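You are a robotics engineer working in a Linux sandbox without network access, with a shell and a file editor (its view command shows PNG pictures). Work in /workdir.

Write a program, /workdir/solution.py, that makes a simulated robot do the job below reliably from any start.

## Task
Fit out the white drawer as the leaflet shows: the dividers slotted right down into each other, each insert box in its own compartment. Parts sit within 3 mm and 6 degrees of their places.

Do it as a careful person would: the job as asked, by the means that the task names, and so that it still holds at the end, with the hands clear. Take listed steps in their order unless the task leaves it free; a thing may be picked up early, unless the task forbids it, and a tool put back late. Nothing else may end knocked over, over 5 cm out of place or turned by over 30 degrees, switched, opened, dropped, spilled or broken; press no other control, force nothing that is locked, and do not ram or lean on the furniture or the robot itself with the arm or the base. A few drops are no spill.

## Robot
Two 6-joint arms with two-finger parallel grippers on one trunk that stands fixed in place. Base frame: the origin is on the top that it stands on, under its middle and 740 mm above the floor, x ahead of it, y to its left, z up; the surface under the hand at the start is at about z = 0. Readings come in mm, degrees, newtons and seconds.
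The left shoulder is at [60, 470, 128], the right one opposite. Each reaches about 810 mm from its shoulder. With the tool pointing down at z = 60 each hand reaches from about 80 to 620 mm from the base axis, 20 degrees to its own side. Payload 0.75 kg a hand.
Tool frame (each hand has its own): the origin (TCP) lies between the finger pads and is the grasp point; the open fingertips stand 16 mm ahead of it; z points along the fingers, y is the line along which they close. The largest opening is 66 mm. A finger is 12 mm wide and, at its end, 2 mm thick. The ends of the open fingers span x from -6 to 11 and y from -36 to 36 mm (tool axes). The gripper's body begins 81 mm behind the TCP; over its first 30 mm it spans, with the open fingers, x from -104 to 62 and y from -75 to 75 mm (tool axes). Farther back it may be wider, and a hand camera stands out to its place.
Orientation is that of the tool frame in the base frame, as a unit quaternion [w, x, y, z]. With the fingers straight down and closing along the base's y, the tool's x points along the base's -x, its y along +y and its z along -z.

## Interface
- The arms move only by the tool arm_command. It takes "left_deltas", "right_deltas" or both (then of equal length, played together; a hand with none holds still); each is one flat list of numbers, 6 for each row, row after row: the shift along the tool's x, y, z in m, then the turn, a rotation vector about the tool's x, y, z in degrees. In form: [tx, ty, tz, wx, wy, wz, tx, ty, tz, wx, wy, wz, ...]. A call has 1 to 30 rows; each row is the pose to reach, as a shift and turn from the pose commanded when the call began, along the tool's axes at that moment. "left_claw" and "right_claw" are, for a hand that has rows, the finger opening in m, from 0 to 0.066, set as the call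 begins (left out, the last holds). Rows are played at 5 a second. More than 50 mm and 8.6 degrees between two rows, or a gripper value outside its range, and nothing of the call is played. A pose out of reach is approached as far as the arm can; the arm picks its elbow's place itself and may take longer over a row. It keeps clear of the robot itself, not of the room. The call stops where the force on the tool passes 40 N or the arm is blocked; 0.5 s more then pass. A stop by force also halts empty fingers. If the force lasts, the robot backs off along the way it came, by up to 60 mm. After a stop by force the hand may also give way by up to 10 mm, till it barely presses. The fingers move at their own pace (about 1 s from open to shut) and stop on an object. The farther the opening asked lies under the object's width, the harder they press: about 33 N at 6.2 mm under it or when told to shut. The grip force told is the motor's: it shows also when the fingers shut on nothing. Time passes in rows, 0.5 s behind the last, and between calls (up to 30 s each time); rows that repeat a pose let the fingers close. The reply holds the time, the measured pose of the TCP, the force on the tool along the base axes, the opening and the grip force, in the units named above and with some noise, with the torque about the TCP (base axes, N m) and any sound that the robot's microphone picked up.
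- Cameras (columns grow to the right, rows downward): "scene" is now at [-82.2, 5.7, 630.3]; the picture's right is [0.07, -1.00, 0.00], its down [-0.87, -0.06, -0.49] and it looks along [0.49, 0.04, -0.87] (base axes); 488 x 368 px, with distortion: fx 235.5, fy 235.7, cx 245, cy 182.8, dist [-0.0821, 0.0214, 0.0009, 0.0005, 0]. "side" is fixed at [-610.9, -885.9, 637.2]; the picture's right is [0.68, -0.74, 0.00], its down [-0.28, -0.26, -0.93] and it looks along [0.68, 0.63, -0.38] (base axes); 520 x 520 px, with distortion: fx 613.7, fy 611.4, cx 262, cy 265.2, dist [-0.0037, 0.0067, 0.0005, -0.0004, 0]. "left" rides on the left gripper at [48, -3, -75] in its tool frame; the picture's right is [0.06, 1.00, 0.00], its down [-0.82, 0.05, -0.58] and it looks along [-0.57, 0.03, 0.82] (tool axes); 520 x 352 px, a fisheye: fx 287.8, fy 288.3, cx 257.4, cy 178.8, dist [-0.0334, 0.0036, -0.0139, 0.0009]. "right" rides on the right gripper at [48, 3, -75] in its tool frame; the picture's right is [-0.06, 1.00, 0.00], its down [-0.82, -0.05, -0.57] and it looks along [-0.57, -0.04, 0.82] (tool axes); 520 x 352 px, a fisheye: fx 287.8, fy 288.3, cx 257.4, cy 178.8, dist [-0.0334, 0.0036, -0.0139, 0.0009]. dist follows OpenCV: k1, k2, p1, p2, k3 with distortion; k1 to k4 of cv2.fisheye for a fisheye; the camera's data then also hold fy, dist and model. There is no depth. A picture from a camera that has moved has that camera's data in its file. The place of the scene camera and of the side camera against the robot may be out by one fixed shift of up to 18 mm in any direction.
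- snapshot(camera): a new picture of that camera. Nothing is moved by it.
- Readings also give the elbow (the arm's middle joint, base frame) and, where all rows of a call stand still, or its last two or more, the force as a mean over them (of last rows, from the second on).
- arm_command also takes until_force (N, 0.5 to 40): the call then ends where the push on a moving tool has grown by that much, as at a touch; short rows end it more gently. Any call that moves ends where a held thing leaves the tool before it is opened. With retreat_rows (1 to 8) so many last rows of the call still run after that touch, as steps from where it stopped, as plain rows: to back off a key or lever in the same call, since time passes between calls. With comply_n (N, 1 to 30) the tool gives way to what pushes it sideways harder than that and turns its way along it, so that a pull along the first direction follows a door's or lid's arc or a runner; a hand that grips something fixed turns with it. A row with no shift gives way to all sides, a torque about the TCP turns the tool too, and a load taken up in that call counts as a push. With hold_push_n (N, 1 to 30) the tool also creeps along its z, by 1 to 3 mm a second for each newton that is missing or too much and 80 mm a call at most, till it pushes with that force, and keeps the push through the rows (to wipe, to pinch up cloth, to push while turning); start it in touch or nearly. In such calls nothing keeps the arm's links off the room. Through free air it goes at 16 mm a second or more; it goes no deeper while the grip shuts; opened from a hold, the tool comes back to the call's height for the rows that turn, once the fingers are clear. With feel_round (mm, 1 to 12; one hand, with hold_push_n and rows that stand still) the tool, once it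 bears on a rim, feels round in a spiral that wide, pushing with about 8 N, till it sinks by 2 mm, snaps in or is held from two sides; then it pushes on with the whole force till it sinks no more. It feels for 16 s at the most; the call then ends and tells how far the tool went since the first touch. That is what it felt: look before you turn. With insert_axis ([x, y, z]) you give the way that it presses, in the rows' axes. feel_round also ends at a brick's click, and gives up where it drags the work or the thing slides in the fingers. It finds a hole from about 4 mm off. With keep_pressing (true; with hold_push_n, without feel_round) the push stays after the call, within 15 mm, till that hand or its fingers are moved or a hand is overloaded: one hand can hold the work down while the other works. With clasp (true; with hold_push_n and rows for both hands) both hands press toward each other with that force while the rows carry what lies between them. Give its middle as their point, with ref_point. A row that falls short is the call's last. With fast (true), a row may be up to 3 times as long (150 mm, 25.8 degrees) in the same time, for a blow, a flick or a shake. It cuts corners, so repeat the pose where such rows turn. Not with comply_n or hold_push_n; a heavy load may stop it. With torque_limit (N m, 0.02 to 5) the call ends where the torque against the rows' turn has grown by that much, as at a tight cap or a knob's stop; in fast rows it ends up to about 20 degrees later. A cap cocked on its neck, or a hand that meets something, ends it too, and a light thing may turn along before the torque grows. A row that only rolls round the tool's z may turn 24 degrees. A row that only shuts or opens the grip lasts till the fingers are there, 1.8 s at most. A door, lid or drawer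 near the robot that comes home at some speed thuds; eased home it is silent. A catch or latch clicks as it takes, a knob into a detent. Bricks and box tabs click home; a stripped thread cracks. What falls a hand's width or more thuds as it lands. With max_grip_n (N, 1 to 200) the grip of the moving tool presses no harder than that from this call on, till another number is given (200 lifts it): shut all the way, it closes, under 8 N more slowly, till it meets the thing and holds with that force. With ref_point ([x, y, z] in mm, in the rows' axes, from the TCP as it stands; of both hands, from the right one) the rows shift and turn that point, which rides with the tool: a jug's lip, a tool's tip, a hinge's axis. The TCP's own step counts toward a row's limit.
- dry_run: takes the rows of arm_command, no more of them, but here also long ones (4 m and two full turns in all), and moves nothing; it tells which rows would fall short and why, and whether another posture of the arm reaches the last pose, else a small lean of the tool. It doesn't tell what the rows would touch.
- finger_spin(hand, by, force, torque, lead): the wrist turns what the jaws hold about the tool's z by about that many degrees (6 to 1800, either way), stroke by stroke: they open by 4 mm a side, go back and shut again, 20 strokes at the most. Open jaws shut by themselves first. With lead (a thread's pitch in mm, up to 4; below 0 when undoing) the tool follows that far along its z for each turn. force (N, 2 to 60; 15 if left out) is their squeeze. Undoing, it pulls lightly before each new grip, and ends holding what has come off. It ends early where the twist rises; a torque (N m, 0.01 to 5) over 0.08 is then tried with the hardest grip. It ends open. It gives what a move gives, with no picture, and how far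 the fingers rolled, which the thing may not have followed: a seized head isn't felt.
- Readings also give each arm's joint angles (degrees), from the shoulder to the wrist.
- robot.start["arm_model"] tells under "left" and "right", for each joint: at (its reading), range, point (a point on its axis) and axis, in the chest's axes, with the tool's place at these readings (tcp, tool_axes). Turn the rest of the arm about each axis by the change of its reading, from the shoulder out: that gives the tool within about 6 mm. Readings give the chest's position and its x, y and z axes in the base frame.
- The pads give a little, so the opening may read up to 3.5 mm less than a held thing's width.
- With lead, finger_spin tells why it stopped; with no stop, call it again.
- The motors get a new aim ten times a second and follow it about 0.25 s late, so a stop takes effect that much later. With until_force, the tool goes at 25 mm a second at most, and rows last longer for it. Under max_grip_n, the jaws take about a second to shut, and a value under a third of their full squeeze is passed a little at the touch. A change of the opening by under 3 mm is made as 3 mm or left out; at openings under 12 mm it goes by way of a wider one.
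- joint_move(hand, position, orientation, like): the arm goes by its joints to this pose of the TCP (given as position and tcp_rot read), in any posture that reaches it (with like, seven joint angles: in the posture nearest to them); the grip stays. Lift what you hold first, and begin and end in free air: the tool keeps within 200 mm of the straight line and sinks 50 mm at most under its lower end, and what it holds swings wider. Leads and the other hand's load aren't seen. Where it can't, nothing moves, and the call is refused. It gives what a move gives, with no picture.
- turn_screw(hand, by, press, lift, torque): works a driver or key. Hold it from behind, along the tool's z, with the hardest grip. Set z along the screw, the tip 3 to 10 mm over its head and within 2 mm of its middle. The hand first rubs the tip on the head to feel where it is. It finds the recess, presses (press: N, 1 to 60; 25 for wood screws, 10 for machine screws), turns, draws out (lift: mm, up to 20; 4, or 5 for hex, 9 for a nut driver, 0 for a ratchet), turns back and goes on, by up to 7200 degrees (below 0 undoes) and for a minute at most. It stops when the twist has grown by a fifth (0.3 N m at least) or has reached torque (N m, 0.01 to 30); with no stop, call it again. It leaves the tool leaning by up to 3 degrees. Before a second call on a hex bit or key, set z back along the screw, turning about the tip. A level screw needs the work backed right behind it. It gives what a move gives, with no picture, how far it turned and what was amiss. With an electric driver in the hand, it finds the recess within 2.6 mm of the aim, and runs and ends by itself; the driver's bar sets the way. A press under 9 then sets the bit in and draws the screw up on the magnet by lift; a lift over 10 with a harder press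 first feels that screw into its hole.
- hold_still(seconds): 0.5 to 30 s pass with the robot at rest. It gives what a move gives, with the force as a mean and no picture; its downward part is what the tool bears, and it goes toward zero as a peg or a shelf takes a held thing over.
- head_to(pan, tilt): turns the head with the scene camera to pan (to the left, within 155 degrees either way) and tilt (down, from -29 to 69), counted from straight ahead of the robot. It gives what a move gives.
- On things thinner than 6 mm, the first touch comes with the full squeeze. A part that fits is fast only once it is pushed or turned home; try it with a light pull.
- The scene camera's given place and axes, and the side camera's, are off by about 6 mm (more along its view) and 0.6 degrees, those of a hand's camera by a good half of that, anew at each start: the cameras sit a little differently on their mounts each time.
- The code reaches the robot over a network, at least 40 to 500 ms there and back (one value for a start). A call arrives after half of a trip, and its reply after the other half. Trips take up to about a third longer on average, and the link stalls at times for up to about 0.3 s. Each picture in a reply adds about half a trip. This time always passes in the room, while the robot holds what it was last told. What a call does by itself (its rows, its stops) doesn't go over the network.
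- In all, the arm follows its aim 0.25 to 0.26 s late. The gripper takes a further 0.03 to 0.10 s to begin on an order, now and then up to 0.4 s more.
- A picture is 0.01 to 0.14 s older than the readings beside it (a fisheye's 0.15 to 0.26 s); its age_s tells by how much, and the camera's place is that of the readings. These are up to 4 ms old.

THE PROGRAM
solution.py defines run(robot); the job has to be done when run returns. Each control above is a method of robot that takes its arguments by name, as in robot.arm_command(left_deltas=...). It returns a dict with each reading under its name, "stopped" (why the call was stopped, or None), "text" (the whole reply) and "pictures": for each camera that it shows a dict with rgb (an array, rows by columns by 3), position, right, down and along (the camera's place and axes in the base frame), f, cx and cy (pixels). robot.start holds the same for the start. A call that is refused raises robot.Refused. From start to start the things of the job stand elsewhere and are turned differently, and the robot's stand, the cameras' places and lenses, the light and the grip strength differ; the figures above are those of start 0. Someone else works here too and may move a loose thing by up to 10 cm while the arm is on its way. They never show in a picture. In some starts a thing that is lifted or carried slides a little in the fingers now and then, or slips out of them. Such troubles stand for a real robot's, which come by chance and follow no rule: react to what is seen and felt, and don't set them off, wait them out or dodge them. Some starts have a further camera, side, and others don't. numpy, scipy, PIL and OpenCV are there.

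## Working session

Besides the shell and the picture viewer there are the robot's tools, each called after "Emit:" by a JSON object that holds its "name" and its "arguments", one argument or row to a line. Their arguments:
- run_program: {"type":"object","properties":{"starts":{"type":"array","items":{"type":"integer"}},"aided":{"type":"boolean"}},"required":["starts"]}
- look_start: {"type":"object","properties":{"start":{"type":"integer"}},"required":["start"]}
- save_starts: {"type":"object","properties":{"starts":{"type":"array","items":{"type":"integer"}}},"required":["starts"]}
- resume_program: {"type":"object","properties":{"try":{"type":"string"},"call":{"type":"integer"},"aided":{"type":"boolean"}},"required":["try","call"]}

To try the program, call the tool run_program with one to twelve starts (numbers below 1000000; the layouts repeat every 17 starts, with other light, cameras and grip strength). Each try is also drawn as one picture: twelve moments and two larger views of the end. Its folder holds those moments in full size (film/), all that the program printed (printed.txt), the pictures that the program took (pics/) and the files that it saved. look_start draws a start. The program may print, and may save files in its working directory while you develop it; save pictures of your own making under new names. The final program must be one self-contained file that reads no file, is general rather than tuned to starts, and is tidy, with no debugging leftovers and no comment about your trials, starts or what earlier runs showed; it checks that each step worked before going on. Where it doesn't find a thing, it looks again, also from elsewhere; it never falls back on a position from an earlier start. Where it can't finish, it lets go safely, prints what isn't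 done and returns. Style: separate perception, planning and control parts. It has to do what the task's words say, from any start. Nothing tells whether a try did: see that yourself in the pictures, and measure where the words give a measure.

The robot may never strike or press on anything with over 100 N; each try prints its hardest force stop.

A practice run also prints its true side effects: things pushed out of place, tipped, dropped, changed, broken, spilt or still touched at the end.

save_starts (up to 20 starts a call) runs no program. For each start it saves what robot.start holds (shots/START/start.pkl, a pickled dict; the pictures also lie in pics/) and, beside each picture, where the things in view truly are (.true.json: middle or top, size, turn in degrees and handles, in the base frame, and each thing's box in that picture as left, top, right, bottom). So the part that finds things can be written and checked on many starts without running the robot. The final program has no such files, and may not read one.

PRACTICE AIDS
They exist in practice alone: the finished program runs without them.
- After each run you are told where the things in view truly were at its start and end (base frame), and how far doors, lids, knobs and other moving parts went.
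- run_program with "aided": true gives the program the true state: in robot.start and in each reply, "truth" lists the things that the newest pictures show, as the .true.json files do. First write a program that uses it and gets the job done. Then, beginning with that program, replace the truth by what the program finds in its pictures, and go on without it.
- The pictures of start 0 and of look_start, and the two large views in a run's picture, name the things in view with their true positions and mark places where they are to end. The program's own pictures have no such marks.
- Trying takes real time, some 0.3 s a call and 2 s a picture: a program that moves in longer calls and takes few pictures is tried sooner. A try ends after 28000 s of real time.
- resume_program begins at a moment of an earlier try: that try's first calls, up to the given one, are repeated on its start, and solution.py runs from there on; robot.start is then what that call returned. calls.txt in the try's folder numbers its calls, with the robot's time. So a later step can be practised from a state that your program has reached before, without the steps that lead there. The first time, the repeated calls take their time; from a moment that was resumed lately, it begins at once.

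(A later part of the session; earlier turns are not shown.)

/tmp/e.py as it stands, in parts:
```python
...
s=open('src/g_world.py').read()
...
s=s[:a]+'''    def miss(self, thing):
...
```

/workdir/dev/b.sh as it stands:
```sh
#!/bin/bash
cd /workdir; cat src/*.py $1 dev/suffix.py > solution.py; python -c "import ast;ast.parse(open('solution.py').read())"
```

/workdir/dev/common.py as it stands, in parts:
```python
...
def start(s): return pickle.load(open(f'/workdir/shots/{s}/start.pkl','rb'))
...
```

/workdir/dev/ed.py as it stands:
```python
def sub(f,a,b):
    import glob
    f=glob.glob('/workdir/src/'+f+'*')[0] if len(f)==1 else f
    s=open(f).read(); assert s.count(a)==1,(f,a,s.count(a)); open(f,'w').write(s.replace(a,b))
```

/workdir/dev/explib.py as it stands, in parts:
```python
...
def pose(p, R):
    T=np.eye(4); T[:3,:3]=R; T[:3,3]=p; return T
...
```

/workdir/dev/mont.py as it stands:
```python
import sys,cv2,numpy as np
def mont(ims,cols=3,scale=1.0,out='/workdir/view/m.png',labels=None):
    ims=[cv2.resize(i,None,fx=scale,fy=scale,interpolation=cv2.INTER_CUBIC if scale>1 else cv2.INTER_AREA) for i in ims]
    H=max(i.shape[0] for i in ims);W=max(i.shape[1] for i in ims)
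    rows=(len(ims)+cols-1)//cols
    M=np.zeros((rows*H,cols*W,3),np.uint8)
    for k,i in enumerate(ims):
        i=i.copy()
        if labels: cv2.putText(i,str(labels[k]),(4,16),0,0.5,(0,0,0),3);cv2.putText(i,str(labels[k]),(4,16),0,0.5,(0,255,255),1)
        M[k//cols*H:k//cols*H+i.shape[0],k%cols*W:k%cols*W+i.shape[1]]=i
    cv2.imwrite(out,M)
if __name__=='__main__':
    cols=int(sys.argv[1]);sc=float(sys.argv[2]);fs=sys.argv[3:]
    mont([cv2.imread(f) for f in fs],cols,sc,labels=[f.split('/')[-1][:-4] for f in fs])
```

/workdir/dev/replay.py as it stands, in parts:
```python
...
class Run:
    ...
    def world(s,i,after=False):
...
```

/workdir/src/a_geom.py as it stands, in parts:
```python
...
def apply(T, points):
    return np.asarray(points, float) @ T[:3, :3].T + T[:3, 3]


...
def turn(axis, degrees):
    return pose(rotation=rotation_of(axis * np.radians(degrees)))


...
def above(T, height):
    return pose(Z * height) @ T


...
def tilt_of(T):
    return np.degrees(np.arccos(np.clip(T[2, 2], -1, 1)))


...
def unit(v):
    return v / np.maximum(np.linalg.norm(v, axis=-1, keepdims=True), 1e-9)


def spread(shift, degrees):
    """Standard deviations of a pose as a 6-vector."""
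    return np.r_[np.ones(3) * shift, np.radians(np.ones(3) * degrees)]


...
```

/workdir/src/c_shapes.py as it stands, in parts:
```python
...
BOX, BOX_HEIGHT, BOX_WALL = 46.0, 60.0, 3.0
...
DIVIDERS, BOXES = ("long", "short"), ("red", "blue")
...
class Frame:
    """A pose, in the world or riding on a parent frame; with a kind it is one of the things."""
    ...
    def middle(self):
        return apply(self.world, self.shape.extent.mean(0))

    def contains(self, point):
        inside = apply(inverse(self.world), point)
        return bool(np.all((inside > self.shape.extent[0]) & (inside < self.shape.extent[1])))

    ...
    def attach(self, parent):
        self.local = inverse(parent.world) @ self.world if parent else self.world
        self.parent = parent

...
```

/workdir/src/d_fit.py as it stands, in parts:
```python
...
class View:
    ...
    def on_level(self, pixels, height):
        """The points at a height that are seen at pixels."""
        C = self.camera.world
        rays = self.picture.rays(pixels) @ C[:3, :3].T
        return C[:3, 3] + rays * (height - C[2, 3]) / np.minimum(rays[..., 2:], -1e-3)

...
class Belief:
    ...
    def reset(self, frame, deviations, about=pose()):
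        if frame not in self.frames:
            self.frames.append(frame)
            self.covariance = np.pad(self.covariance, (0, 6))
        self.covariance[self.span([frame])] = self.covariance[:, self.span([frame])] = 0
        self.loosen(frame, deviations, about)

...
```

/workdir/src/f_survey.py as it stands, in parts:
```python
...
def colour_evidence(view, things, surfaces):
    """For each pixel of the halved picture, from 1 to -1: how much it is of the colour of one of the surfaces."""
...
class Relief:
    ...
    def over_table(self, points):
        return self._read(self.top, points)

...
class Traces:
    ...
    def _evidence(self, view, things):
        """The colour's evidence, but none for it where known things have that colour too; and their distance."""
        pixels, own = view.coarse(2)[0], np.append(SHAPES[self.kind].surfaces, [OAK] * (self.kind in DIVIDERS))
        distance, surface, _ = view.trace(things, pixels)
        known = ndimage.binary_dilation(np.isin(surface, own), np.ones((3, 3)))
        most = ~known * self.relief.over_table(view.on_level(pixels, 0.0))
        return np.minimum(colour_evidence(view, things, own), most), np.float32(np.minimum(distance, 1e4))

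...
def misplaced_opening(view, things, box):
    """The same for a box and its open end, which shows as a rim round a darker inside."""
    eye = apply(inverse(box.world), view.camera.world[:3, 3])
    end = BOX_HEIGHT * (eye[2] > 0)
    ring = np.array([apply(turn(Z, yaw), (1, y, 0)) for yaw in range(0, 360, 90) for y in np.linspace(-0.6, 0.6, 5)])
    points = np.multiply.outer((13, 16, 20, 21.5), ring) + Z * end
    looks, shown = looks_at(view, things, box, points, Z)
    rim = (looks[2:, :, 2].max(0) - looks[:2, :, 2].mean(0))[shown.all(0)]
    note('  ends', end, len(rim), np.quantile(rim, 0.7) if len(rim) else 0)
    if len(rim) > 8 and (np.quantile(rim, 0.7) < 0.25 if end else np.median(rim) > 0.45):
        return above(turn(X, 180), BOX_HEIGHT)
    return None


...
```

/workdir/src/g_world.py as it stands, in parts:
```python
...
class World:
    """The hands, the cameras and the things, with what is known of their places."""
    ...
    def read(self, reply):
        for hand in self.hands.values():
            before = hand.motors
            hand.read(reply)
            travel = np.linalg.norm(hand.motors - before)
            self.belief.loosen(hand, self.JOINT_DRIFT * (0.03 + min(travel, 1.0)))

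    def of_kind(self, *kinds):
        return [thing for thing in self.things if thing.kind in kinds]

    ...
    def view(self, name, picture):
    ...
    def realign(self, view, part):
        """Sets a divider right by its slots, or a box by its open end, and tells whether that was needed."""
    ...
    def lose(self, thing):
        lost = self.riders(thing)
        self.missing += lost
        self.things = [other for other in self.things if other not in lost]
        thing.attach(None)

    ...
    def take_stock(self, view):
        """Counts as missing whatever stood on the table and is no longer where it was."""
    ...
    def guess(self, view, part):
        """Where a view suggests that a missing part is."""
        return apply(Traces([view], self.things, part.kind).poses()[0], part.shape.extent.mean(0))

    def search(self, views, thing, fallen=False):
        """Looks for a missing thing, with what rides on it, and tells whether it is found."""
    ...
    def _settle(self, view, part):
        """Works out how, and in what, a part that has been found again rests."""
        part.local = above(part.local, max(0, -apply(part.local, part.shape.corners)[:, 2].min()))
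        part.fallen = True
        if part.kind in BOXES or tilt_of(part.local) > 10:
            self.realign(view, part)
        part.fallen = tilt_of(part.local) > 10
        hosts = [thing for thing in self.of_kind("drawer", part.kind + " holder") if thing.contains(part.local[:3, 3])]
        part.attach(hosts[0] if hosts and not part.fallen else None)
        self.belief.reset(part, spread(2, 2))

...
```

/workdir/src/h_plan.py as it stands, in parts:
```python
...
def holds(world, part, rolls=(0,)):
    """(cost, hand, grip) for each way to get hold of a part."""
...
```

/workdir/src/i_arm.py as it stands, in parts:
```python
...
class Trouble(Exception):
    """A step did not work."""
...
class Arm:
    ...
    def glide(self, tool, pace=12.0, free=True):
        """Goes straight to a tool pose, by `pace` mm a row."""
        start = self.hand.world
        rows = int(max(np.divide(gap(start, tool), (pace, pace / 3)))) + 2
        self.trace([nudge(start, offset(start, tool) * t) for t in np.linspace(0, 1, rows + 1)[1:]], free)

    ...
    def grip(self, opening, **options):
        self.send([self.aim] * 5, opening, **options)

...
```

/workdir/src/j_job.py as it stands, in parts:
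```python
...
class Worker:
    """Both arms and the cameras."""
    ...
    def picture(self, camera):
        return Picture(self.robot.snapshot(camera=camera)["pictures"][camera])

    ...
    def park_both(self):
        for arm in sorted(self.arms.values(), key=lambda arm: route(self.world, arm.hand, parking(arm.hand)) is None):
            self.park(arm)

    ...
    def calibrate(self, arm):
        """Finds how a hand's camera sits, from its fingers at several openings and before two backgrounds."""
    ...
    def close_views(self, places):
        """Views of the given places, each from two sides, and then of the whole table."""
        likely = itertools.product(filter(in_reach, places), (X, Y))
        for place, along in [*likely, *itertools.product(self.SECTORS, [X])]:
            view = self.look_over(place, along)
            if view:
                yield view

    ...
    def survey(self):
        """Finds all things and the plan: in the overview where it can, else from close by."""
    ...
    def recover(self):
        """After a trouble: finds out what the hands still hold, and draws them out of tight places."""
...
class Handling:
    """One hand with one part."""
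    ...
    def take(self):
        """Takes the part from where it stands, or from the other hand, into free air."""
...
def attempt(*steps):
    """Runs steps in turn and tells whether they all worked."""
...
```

View /workdir/view/m.png

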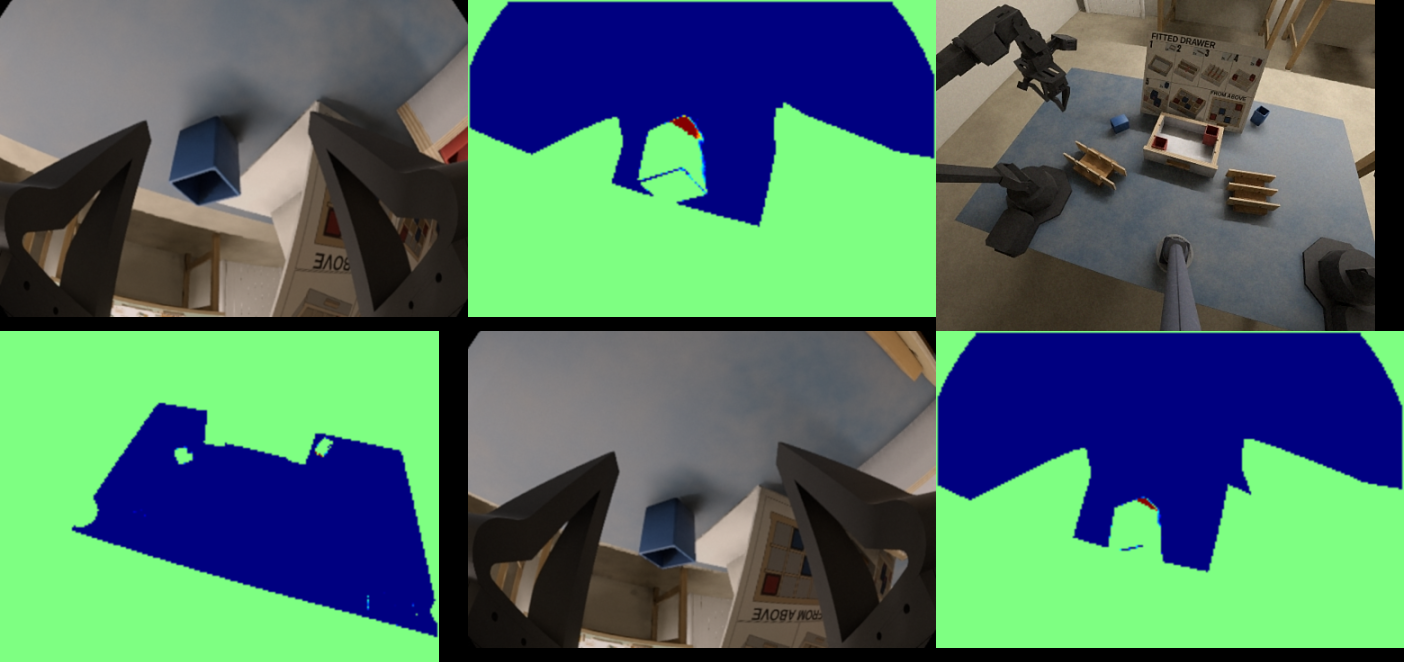

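```bash
cd /workdir && python - <<'E'
exec(open('dev/ed.py').read())
sub('f','''        most = ~known * self.relief.over_table(view.on_level(pixels, 0.0))
        return np.minimum(colour_evidence(view, things, own), most), np.float32(np.minimum(distance, 1e4))''','''        if self.kind in DIVIDERS:        # the room beyond the table has wood in it
            known |= self.relief.over_table(view.on_level(pixels, 0.0)) == 0
        return np.minimum(colour_evidence(view, things, own), ~known), np.float32(np.minimum(distance, 1e4))''')
E
cat > /tmp/v.py <<'E'
exec(open('/workdir/dev/replay.py').read())
LOG=[]
def note(*a): LOG.append(' '.join('%.2f'%x if isinstance(x,(float,np.floating)) else str(x) for x in a))
note_fit=lambda *a:None
for d in sys.argv[1:]:
  R=Run(d); n=0
  for i,r in enumerate(R.rec):
    if r.get('search') and (r['found'] is not None or n<5):
        n+=r['found'] is None; W,views,_=R.world(i); LOG.clear()
        for v,m in zip(views,r['masks']): v.hidden=np.unpackbits(m)[:v.hidden.size].reshape(v.hidden.shape)
        b=Frame(pose(),kind=r['search']); W.belief.reset(b,spread(1,1)); W.missing=[b]
        ok=W.search(views,b,True)
        print(d[-3:],i,None if r['found'] is None else (apply(r['found'],(0,0,30)).round(),round(tilt_of(r['found']))),'->',(b.middle.round(),round(tilt_of(b.world))) if ok else None,[l for l in LOG if 'found' not in l],flush=True)
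E
python /tmp/v.py runs/026_start26[246] > /tmp/a.txt & python /tmp/v.py runs/026_start26[357] > /tmp/b.txt; wait; cat /tmp/a.txt /tmp/b.txt | sed 's/array//g'
```

```text
262 1 (([422., 106.,  31.]), 3) -> (([422., 106.,  31.]), 3) ['search blue 0.76 0.88 1931.51', '  ends 60.00 20 0.55']
262 10 (([ 411., -286.,   24.]), 89) -> (([ 411., -286.,   24.]), 89) ['search red 0.85 0.99 2841.10', '  ends 60.00 0 0']
262 18 (([446., 289.,  24.]), 92) -> (([448., 289.,  22.]), 91) ['search red 0.85 0.97 2974.93', '  ends 0.00 20 0.97']
262 32 (([318.,   2.,  31.]), 90) -> (([318.,   2.,  31.]), 90) ['search red 0.80 0.99 2393.26', '  ends 0.00 17 0.32']
262 98 (([ 439., -270.,   30.]), 1) -> (([ 439., -270.,   30.]), 1) ['search blue 0.83 0.98 2760.67', '  ends 60.00 20 0.73']
262 121 (([442.,  79.,  31.]), 1) -> (([442.,  79.,  31.]), 1) ['search blue 0.65 0.79 2397.73', '  ends 60.00 20 0.58']
262 128 (([245., -38.,  38.]), 0) -> (([245., -38.,  38.]), 0) ['search blue 0.79 0.93 1610.93', '  ends 60.00 20 0.75']
264 9 (([627., 443.,  29.]), 90) -> (([635., 449.,  23.]), 94) ['search red 0.74 0.96 2537.91', '  ends 0.00 20 0.64']
264 18 (([ 445., -107.,   31.]), 2) -> (([ 445., -107.,   31.]), 2) ['search red 0.77 0.99 2086.88', '  ends 60.00 20 0.94']
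264 45 (([150., -48.,  24.]), 91) -> (([150., -48.,  24.]), 91) ['search red 0.73 0.92 1780.56', '  ends 60.00 9 1.03']
264 72 (([354., 292.,  24.]), 89) -> (([354., 292.,  24.]), 89) ['search blue 0.54 0.85 2113.55', '  ends 60.00 0 0']
264 82 None -> None ['search blue 0.00 0.00 103.24']
264 84 None -> None ['search blue 0.00 0.00 210.94']
264 86 None -> None ['search blue 0.00 0.00 233.66']
264 88 None -> None ['search blue 0.00 0.00 165.67']
264 90 None -> None []
266 8 (([394., 471.,  25.]), 93) -> (([395., 471.,  25.]), 89) ['search red 0.87 0.98 3229.88', '  ends 0.00 11 1.13']
266 15 (([ 417., -208.,   31.]), 2) -> (([ 417., -208.,   31.]), 2) ['search red 0.83 0.98 2455.35', '  ends 60.00 20 0.47']
266 23 (([ 379., -113.,   24.]), 90) -> (([ 379., -113.,   24.]), 90) ['search red 0.75 0.98 1496.03', '  ends 0.00 0 0']
266 93 (([413., 309.,  25.]), 89) -> (([412., 309.,  25.]), 89) ['search blue 0.67 0.94 2342.55', '  ends 60.00 0 0']
266 102 None -> (([ 604., -218.,   31.]), 2) ['search blue 0.76 0.89 2336.37', '  ends 60.00 20 1.02']
266 104 None -> (([ 604., -218.,   30.]), 1) ['search blue 0.85 0.99 2581.28', '  ends 60.00 20 1.06']
266 106 None -> (([ 608., -219.,   28.]), 177) ['search blue 0.76 0.91 2210.87', '  ends 60.00 10 0.11']
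266 108 None -> (([ 605., -218.,   33.]), 6) ['search blue 0.82 0.96 1984.65', '  ends 60.00 11 1.51']
266 110 None -> (([ 589., -212.,   42.]), 120) ['search blue 0.41 0.97 1221.81', '  ends 60.00 0 0']
266 146 (([ 603., -218.,   30.]), 1) -> (([ 602., -218.,   31.]), 2) ['search blue 0.83 0.96 2555.71', '  ends 60.00 20 1.05']
263 7 (([ 330., -132.,   31.]), 2) -> (([ 330., -132.,   31.]), 1) ['search red 0.79 0.99 2487.80', '  ends 60.00 20 0.59']
263 34 (([522., 343.,  30.]), 1) -> (([522., 343.,  30.]), 1) ['search red 0.83 0.96 2823.17', '  ends 60.00 20 0.45']
263 62 (([348., 163.,  31.]), 1) -> (([348., 163.,  31.]), 1) ['search blue 0.82 0.97 2980.67', '  ends 60.00 20 0.57']
263 83 (([ 530., -356.,   24.]), 89) -> (([ 530., -356.,   24.]), 89) ['search blue 0.63 0.89 902.17', '  ends 0.00 20 0.42']
265 7 (([ 389., -316.,   31.]), 2) -> (([ 389., -316.,   31.]), 2) ['search red 0.83 0.99 2299.36', '  ends 60.00 20 0.56']
265 28 (([328., 342.,  24.]), 89) -> (([328., 342.,  24.]), 89) ['search red 0.91 0.99 3127.42', '  ends 0.00 0 0']
265 54 (([ 417., -438.,   31.]), 1) -> (([ 417., -438.,   31.]), 1) ['search blue 0.83 0.99 3111.10', '  ends 60.00 20 0.40']
265 76 (([291., 119.,  24.]), 93) -> (([292., 119.,  22.]), 91) ['search blue 0.63 0.91 2007.18', '  ends 0.00 20 0.90']
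267 11 (([357., 379.,  24.]), 89) -> (([357., 379.,  24.]), 89) ['search red 0.92 0.99 3164.75', '  ends 60.00 0 0']
267 19 (([ 402., -231.,   31.]), 2) -> (([ 402., -231.,   31.]), 2) ['search red 0.81 0.97 2416.34', '  ends 60.00 20 0.64']
267 64 (([ 470., -293.,   30.]), 1) -> (([ 470., -293.,   30.]), 1) ['search blue 0.78 0.97 2993.90', '  ends 60.00 20 0.51']
267 72 (([435., 169.,  31.]), 1) -> (([434., 169.,  32.]), 179) ['search blue 0.79 0.95 2225.54', '  ends 60.00 20 0.24']
```

```bash
cd /workdir && python - <<'E'
exec(open('dev/ed.py').read())
sub('g','''        part.fallen = True
        if part.kind in BOXES or tilt_of(part.local) > 10:
            self.realign(view, part)
        part.fallen = tilt_of(part.local) > 10
        hosts = [thing for thing in self.of_kind("drawer", part.kind + " holder") if thing.contains(part.local[:3, 3])]
        part.attach(hosts[0] if hosts and not part.fallen else None)
''','''        upright = tilt_of(part.local) < 10
        part.fallen = not upright or part.kind in BOXES        # a box that seems upright may stand on its head
        hosts = [thing for thing in self.of_kind("drawer", part.kind + " holder") if thing.contains(part.local[:3, 3])]
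        if not upright:
            self.realign(view, part)
        elif hosts:
            part.attach(hosts[0])
''')
E
cat > dev/x_drop4.py <<'E'


_wl=work_left
def work_left(world): return [s for s in _wl(world) if s[0] in BOXES]
_take=Handling.take; _X={'done':[],'lied':[]}
def _tk(self):
    src=self.part.parent; _take(self)
    rng=_X.setdefault('rng',np.random.default_rng(int(abs(self.worker.robot.start['left_position'][0])*10)))
    if isinstance(src,Hand) or self.part in _X['done'] or len(_X['done'])>2: return
    _X['done'].append(self.part)
    self.arm.glide(above(self.hand.world,-25)@turn(Z,rng.uniform(-45,45))@turn(Y,-rng.uniform(38,48)))
    note('! DROP'); self.arm.grip(self.hand.opening+6); raise Trouble('test drop')
Handling.take=_tk
_st=World._settle
def _s2(self,view,part):
    _st(self,view,part)
    if tilt_of(part.local)>60 and len(_X['lied'])<2 and part not in _X['lied']:
        _X['lied'].append(part); part.local=part.local@above(turn(X,180),BOX_HEIGHT); note('! LIED')
World._settle=_s2
E
dev/b.sh dev/x_drop4.py
```

```text
(no output)
```

Emit:
{"name": "run_program", "arguments": {
  "starts": [268,269,270,271,272],
  "aided": true
}}

```text
start 268: the program ran to its end; ended at 843 s after 355 calls; force stops 0; side effects: none; picture: runs/027_start268/film.png
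truly, at the start (base frame, mm): white drawer middle [292.0, -50.0, 31.0], turned -90.0 degrees; long divider middle [178.0, 249.0, 29.0], turned -91.0 degrees; long divider middle [238.0, 248.0, 29.0], turned -91.0 degrees; short divider middle [138.0, -255.0, 29.0], turned -108.0 degrees; short divider middle [186.0, -271.0, 29.0], turned -108.0 degrees; short divider middle [234.0, -286.0, 29.0], turned -108.0 degrees; red insert box middle [322.0, 292.0, 30.0], turned 21.0 degrees; red insert box middle [439.0, -137.0, 30.0], turned -113.0 degrees; blue insert box middle [446.0, -392.0, 30.0], turned -88.0 degrees; blue insert box middle [399.0, 167.0, 30.0], turned -64.0 degrees; short slotted holder middle [208.0, 248.0, 11.0], turned -91.0 degrees; wide slotted holder middle [186.0, -271.0, 11.0], turned -108.0 degrees; leaflet middle [604.0, -91.0, 133.0], turned -89.0 degrees
truly, at the end (base frame, mm): white drawer middle [292.0, -50.0, 31.0], turned -90.0 degrees; long divider middle [178.0, 249.0, 29.0], turned -91.0 degrees; long divider middle [239.0, 248.0, 29.0], turned -91.0 degrees; short divider middle [138.0, -255.0, 29.0], turned -108.0 degrees; short divider middle [186.0, -271.0, 29.0], turned -108.0 degrees; short divider middle [234.0, -286.0, 29.0], turned -108.0 degrees; red insert box middle [354.0, -129.0, 39.0], turned 0.0 degrees; red insert box middle [246.0, 32.0, 39.0], turned 179.0 degrees; blue insert box middle [246.0, -78.0, 39.0], turned 0.0 degrees; blue insert box middle [299.0, -23.0, 39.0], turned -89.0 degrees; wide slotted holder middle [186.0, -271.0, 11.0], turned -108.0 degrees; short slotted holder middle [208.0, 248.0, 11.0], turned -91.0 degrees
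Trouble: test drop
Trouble: test drop
Trouble: the red insert box lies otherwise than it seemed
Trouble: the red insert box lies otherwise than it seemed
Trouble: test drop
The drawer is fitted out.

start 269: the program ran to its end; ended at 564 s after 310 calls; force stops 0; side effects: none; picture: runs/027_start269/film.png
truly, at the start (base frame, mm): white drawer middle [260.0, -48.0, 31.0], turned -88.0 degrees; long divider middle [160.0, 263.0, 29.0], turned -115.0 degrees; long divider middle [214.0, 237.0, 29.0], turned -115.0 degrees; short divider middle [184.0, -284.0, 29.0], turned -83.0 degrees; short divider middle [234.0, -278.0, 29.0], turned -83.0 degrees; short divider middle [283.0, -272.0, 29.0], turned -83.0 degrees; red insert box middle [310.0, 227.0, 30.0], turned 1.0 degrees; red insert box middle [373.0, -237.0, 30.0], turned 114.0 degrees; blue insert box middle [449.0, -342.0, 30.0], turned 160.0 degrees; blue insert box middle [366.0, 153.0, 30.0], turned 66.0 degrees; wide slotted holder middle [234.0, -278.0, 11.0], turned -83.0 degrees; leaflet middle [533.0, -71.0, 133.0], turned -94.0 degrees; short slotted holder middle [187.0, 250.0, 11.0], turned -115.0 degrees
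truly, at the end (base frame, mm): white drawer middle [260.0, -48.0, 31.0], turned -88.0 degrees; long divider middle [160.0, 263.0, 29.0], turned -115.0 degrees; long divider middle [214.0, 237.0, 29.0], turned -115.0 degrees; short divider middle [184.0, -284.0, 29.0], turned -83.0 degrees; short divider middle [234.0, -278.0, 29.0], turned -83.0 degrees; short divider middle [283.0, -272.0, 29.0], turned -83.0 degrees; red insert box middle [212.0, 31.0, 39.0], turned 92.0 degrees; red insert box middle [325.0, -127.0, 39.0], turned 91.0 degrees; blue insert box middle [215.0, -76.0, 39.0], turned 93.0 degrees; blue insert box middle [267.0, -21.0, 39.0], turned 3.0 degrees; wide slotted holder middle [234.0, -278.0, 11.0], turned -83.0 degrees; short slotted holder middle [187.0, 250.0, 11.0], turned -115.0 degrees
Trouble: test drop
Trouble: test drop
Trouble: test drop
Trouble: the blue insert box lies otherwise than it seemed
The drawer is fitted out.

start 270: the program ran to its end; ended at 502 s after 279 calls; force stops 0; side effects: none; picture: runs/027_start270/film.png
truly, at the start (base frame, mm): white drawer middle [330.0, -37.0, 31.0], turned 88.0 degrees; long divider middle [201.0, 257.0, 29.0], turned -72.0 degrees; long divider middle [258.0, 276.0, 29.0], turned -72.0 degrees; short divider middle [89.0, -269.0, 29.0], turned -96.0 degrees; short divider middle [138.0, -274.0, 29.0], turned -96.0 degrees; short divider middle [188.0, -279.0, 29.0], turned -96.0 degrees; red insert box middle [481.0, 274.0, 30.0], turned -86.0 degrees; red insert box middle [350.0, -227.0, 30.0], turned -86.0 degrees; blue insert box middle [430.0, -266.0, 30.0], turned 82.0 degrees; blue insert box middle [344.0, 138.0, 30.0], turned -76.0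 degrees; leaflet middle [549.0, 0.0, 133.0], turned -90.0 degrees; short slotted holder middle [229.0, 267.0, 11.0], turned -72.0 degrees; wide slotted holder middle [138.0, -274.0, 11.0], turned -96.0 degrees
truly, at the end (base frame, mm): white drawer middle [330.0, -37.0, 31.0], turned 88.0 degrees; long divider middle [201.0, 257.0, 29.0], turned -72.0 degrees; long divider middle [258.0, 276.0, 29.0], turned -72.0 degrees; short divider middle [89.0, -269.0, 29.0], turned -96.0 degrees; short divider middle [138.0, -274.0, 29.0], turned -96.0 degrees; short divider middle [188.0, -279.0, 29.0], turned -96.0 degrees; red insert box middle [273.0, 46.0, 39.0], turned -92.0 degrees; red insert box middle [372.0, -120.0, 39.0], turned 178.0 degrees; blue insert box middle [321.0, -64.0, 39.0], turned 88.0 degrees; blue insert box middle [376.0, -13.0, 39.0], turned -2.0 degrees; short slotted holder middle [229.0, 267.0, 11.0], turned -72.0 degrees; wide slotted holder middle [138.0, -274.0, 11.0], turned -96.0 degrees
Trouble: test drop
Trouble: test drop
Trouble: test drop
The drawer is fitted out.

start 271: the program ran to its end; ended at 1106 s after 448 calls; force stops 0; side effects: none; picture: runs/027_start271/film.png
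truly, at the start (base frame, mm): white drawer middle [257.0, 4.0, 31.0], turned 4.0 degrees; long divider middle [187.0, 225.0, 29.0], turned -56.0 degrees; long divider middle [237.0, 259.0, 29.0], turned -56.0 degrees; short divider middle [151.0, -232.0, 29.0], turned -108.0 degrees; short divider middle [198.0, -247.0, 29.0], turned -108.0 degrees; short divider middle [246.0, -262.0, 29.0], turned -108.0 degrees; red insert box middle [352.0, 271.0, 30.0], turned 164.0 degrees; red insert box middle [337.0, -277.0, 30.0], turned 29.0 degrees; blue insert box middle [385.0, -361.0, 30.0], turned 89.0 degrees; blue insert box middle [376.0, 181.0, 30.0], turned 131.0 degrees; short slotted holder middle [212.0, 242.0, 11.0], turned -56.0 degrees; leaflet middle [551.0, -69.0, 133.0], turned -89.0 degrees; wide slotted holder middle [198.0, -247.0, 11.0], turned -108.0 degrees
truly, at the end (base frame, mm): white drawer middle [202.0, 10.0, 31.0], turned 4.0 degrees; long divider middle [187.0, 225.0, 29.0], turned -56.0 degrees; long divider middle [237.0, 259.0, 29.0], turned -56.0 degrees; short divider middle [151.0, -232.0, 29.0], turned -108.0 degrees; short divider middle [198.0, -247.0, 29.0], turned -108.0 degrees; short divider middle [246.0, -262.0, 29.0], turned -108.0 degrees; red insert box middle [124.0, -42.0, 39.0], turned 93.0 degrees; red insert box middle [279.0, 78.0, 39.0], turned -175.0 degrees; blue insert box middle [385.0, -361.0, 30.0], turned 89.0 degrees; blue insert box middle [350.0, 107.0, 22.0], turned 97.0 degrees; wide slotted holder middle [198.0, -247.0, 11.0], turned -108.0 degrees; short slotted holder middle [212.0, 242.0, 11.0], turned -56.0 degrees
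Trouble: the drawer is not seen where it should be
Trouble: test drop
Trouble: test drop
Trouble: the red insert box lies otherwise than it seemed
Trouble: the red insert box lies otherwise than it seemed
Trouble: test drop
Trouble: a blue insert box is not found
Trouble: a blue insert box is not found
Trouble: a blue insert box is not found
Trouble: a blue insert box is not found
Trouble: a blue insert box is not found
Not done: 2 x blue insert box

start 272: the program ran to its end; ended at 625 s after 334 calls; force stops 0; side effects: none; picture: runs/027_start272/film.png
truly, at the start (base frame, mm): white drawer middle [232.0, 21.0, 31.0], turned -96.0 degrees; long divider middle [242.0, 324.0, 29.0], turned -66.0 degrees; long divider middle [296.0, 348.0, 29.0], turned -66.0 degrees; short divider middle [154.0, -259.0, 29.0], turned -75.0 degrees; short divider middle [202.0, -246.0, 29.0], turned -75.0 degrees; short divider middle [251.0, -233.0, 29.0], turned -75.0 degrees; red insert box middle [451.0, 290.0, 30.0], turned 143.0 degrees; red insert box middle [340.0, -191.0, 30.0], turned -115.0 degrees; blue insert box middle [516.0, -387.0, 30.0], turned 123.0 degrees; blue insert box middle [394.0, 210.0, 30.0], turned 0.0 degrees; wide slotted holder middle [202.0, -246.0, 11.0], turned -75.0 degrees; short slotted holder middle [269.0, 336.0, 11.0], turned -66.0 degrees; leaflet middle [549.0, 0.0, 133.0], turned -90.0 degrees
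truly, at the end (base frame, mm): white drawer middle [232.0, 21.0, 31.0], turned -96.0 degrees; long divider middle [242.0, 324.0, 29.0], turned -66.0 degrees; long divider middle [296.0, 349.0, 29.0], turned -66.0 degrees; short divider middle [154.0, -259.0, 29.0], turned -75.0 degrees; short divider middle [202.0, -246.0, 29.0], turned -75.0 degrees; short divider middle [250.0, -233.0, 29.0], turned -75.0 degrees; red insert box middle [194.0, 107.0, 39.0], turned 175.0 degrees; red insert box middle [286.0, -65.0, 39.0], turned -96.0 degrees; blue insert box middle [184.0, -3.0, 39.0], turned 85.0 degrees; blue insert box middle [242.0, 46.0, 39.0], turned 85.0 degrees; short slotted holder middle [269.0, 336.0, 11.0], turned -66.0 degrees; wide slotted holder middle [202.0, -246.0, 11.0], turned -75.0 degrees
Trouble: test drop
Trouble: test drop
Trouble: the red insert box lies otherwise than it seemed
Trouble: test drop
The drawer is fitted out.
```

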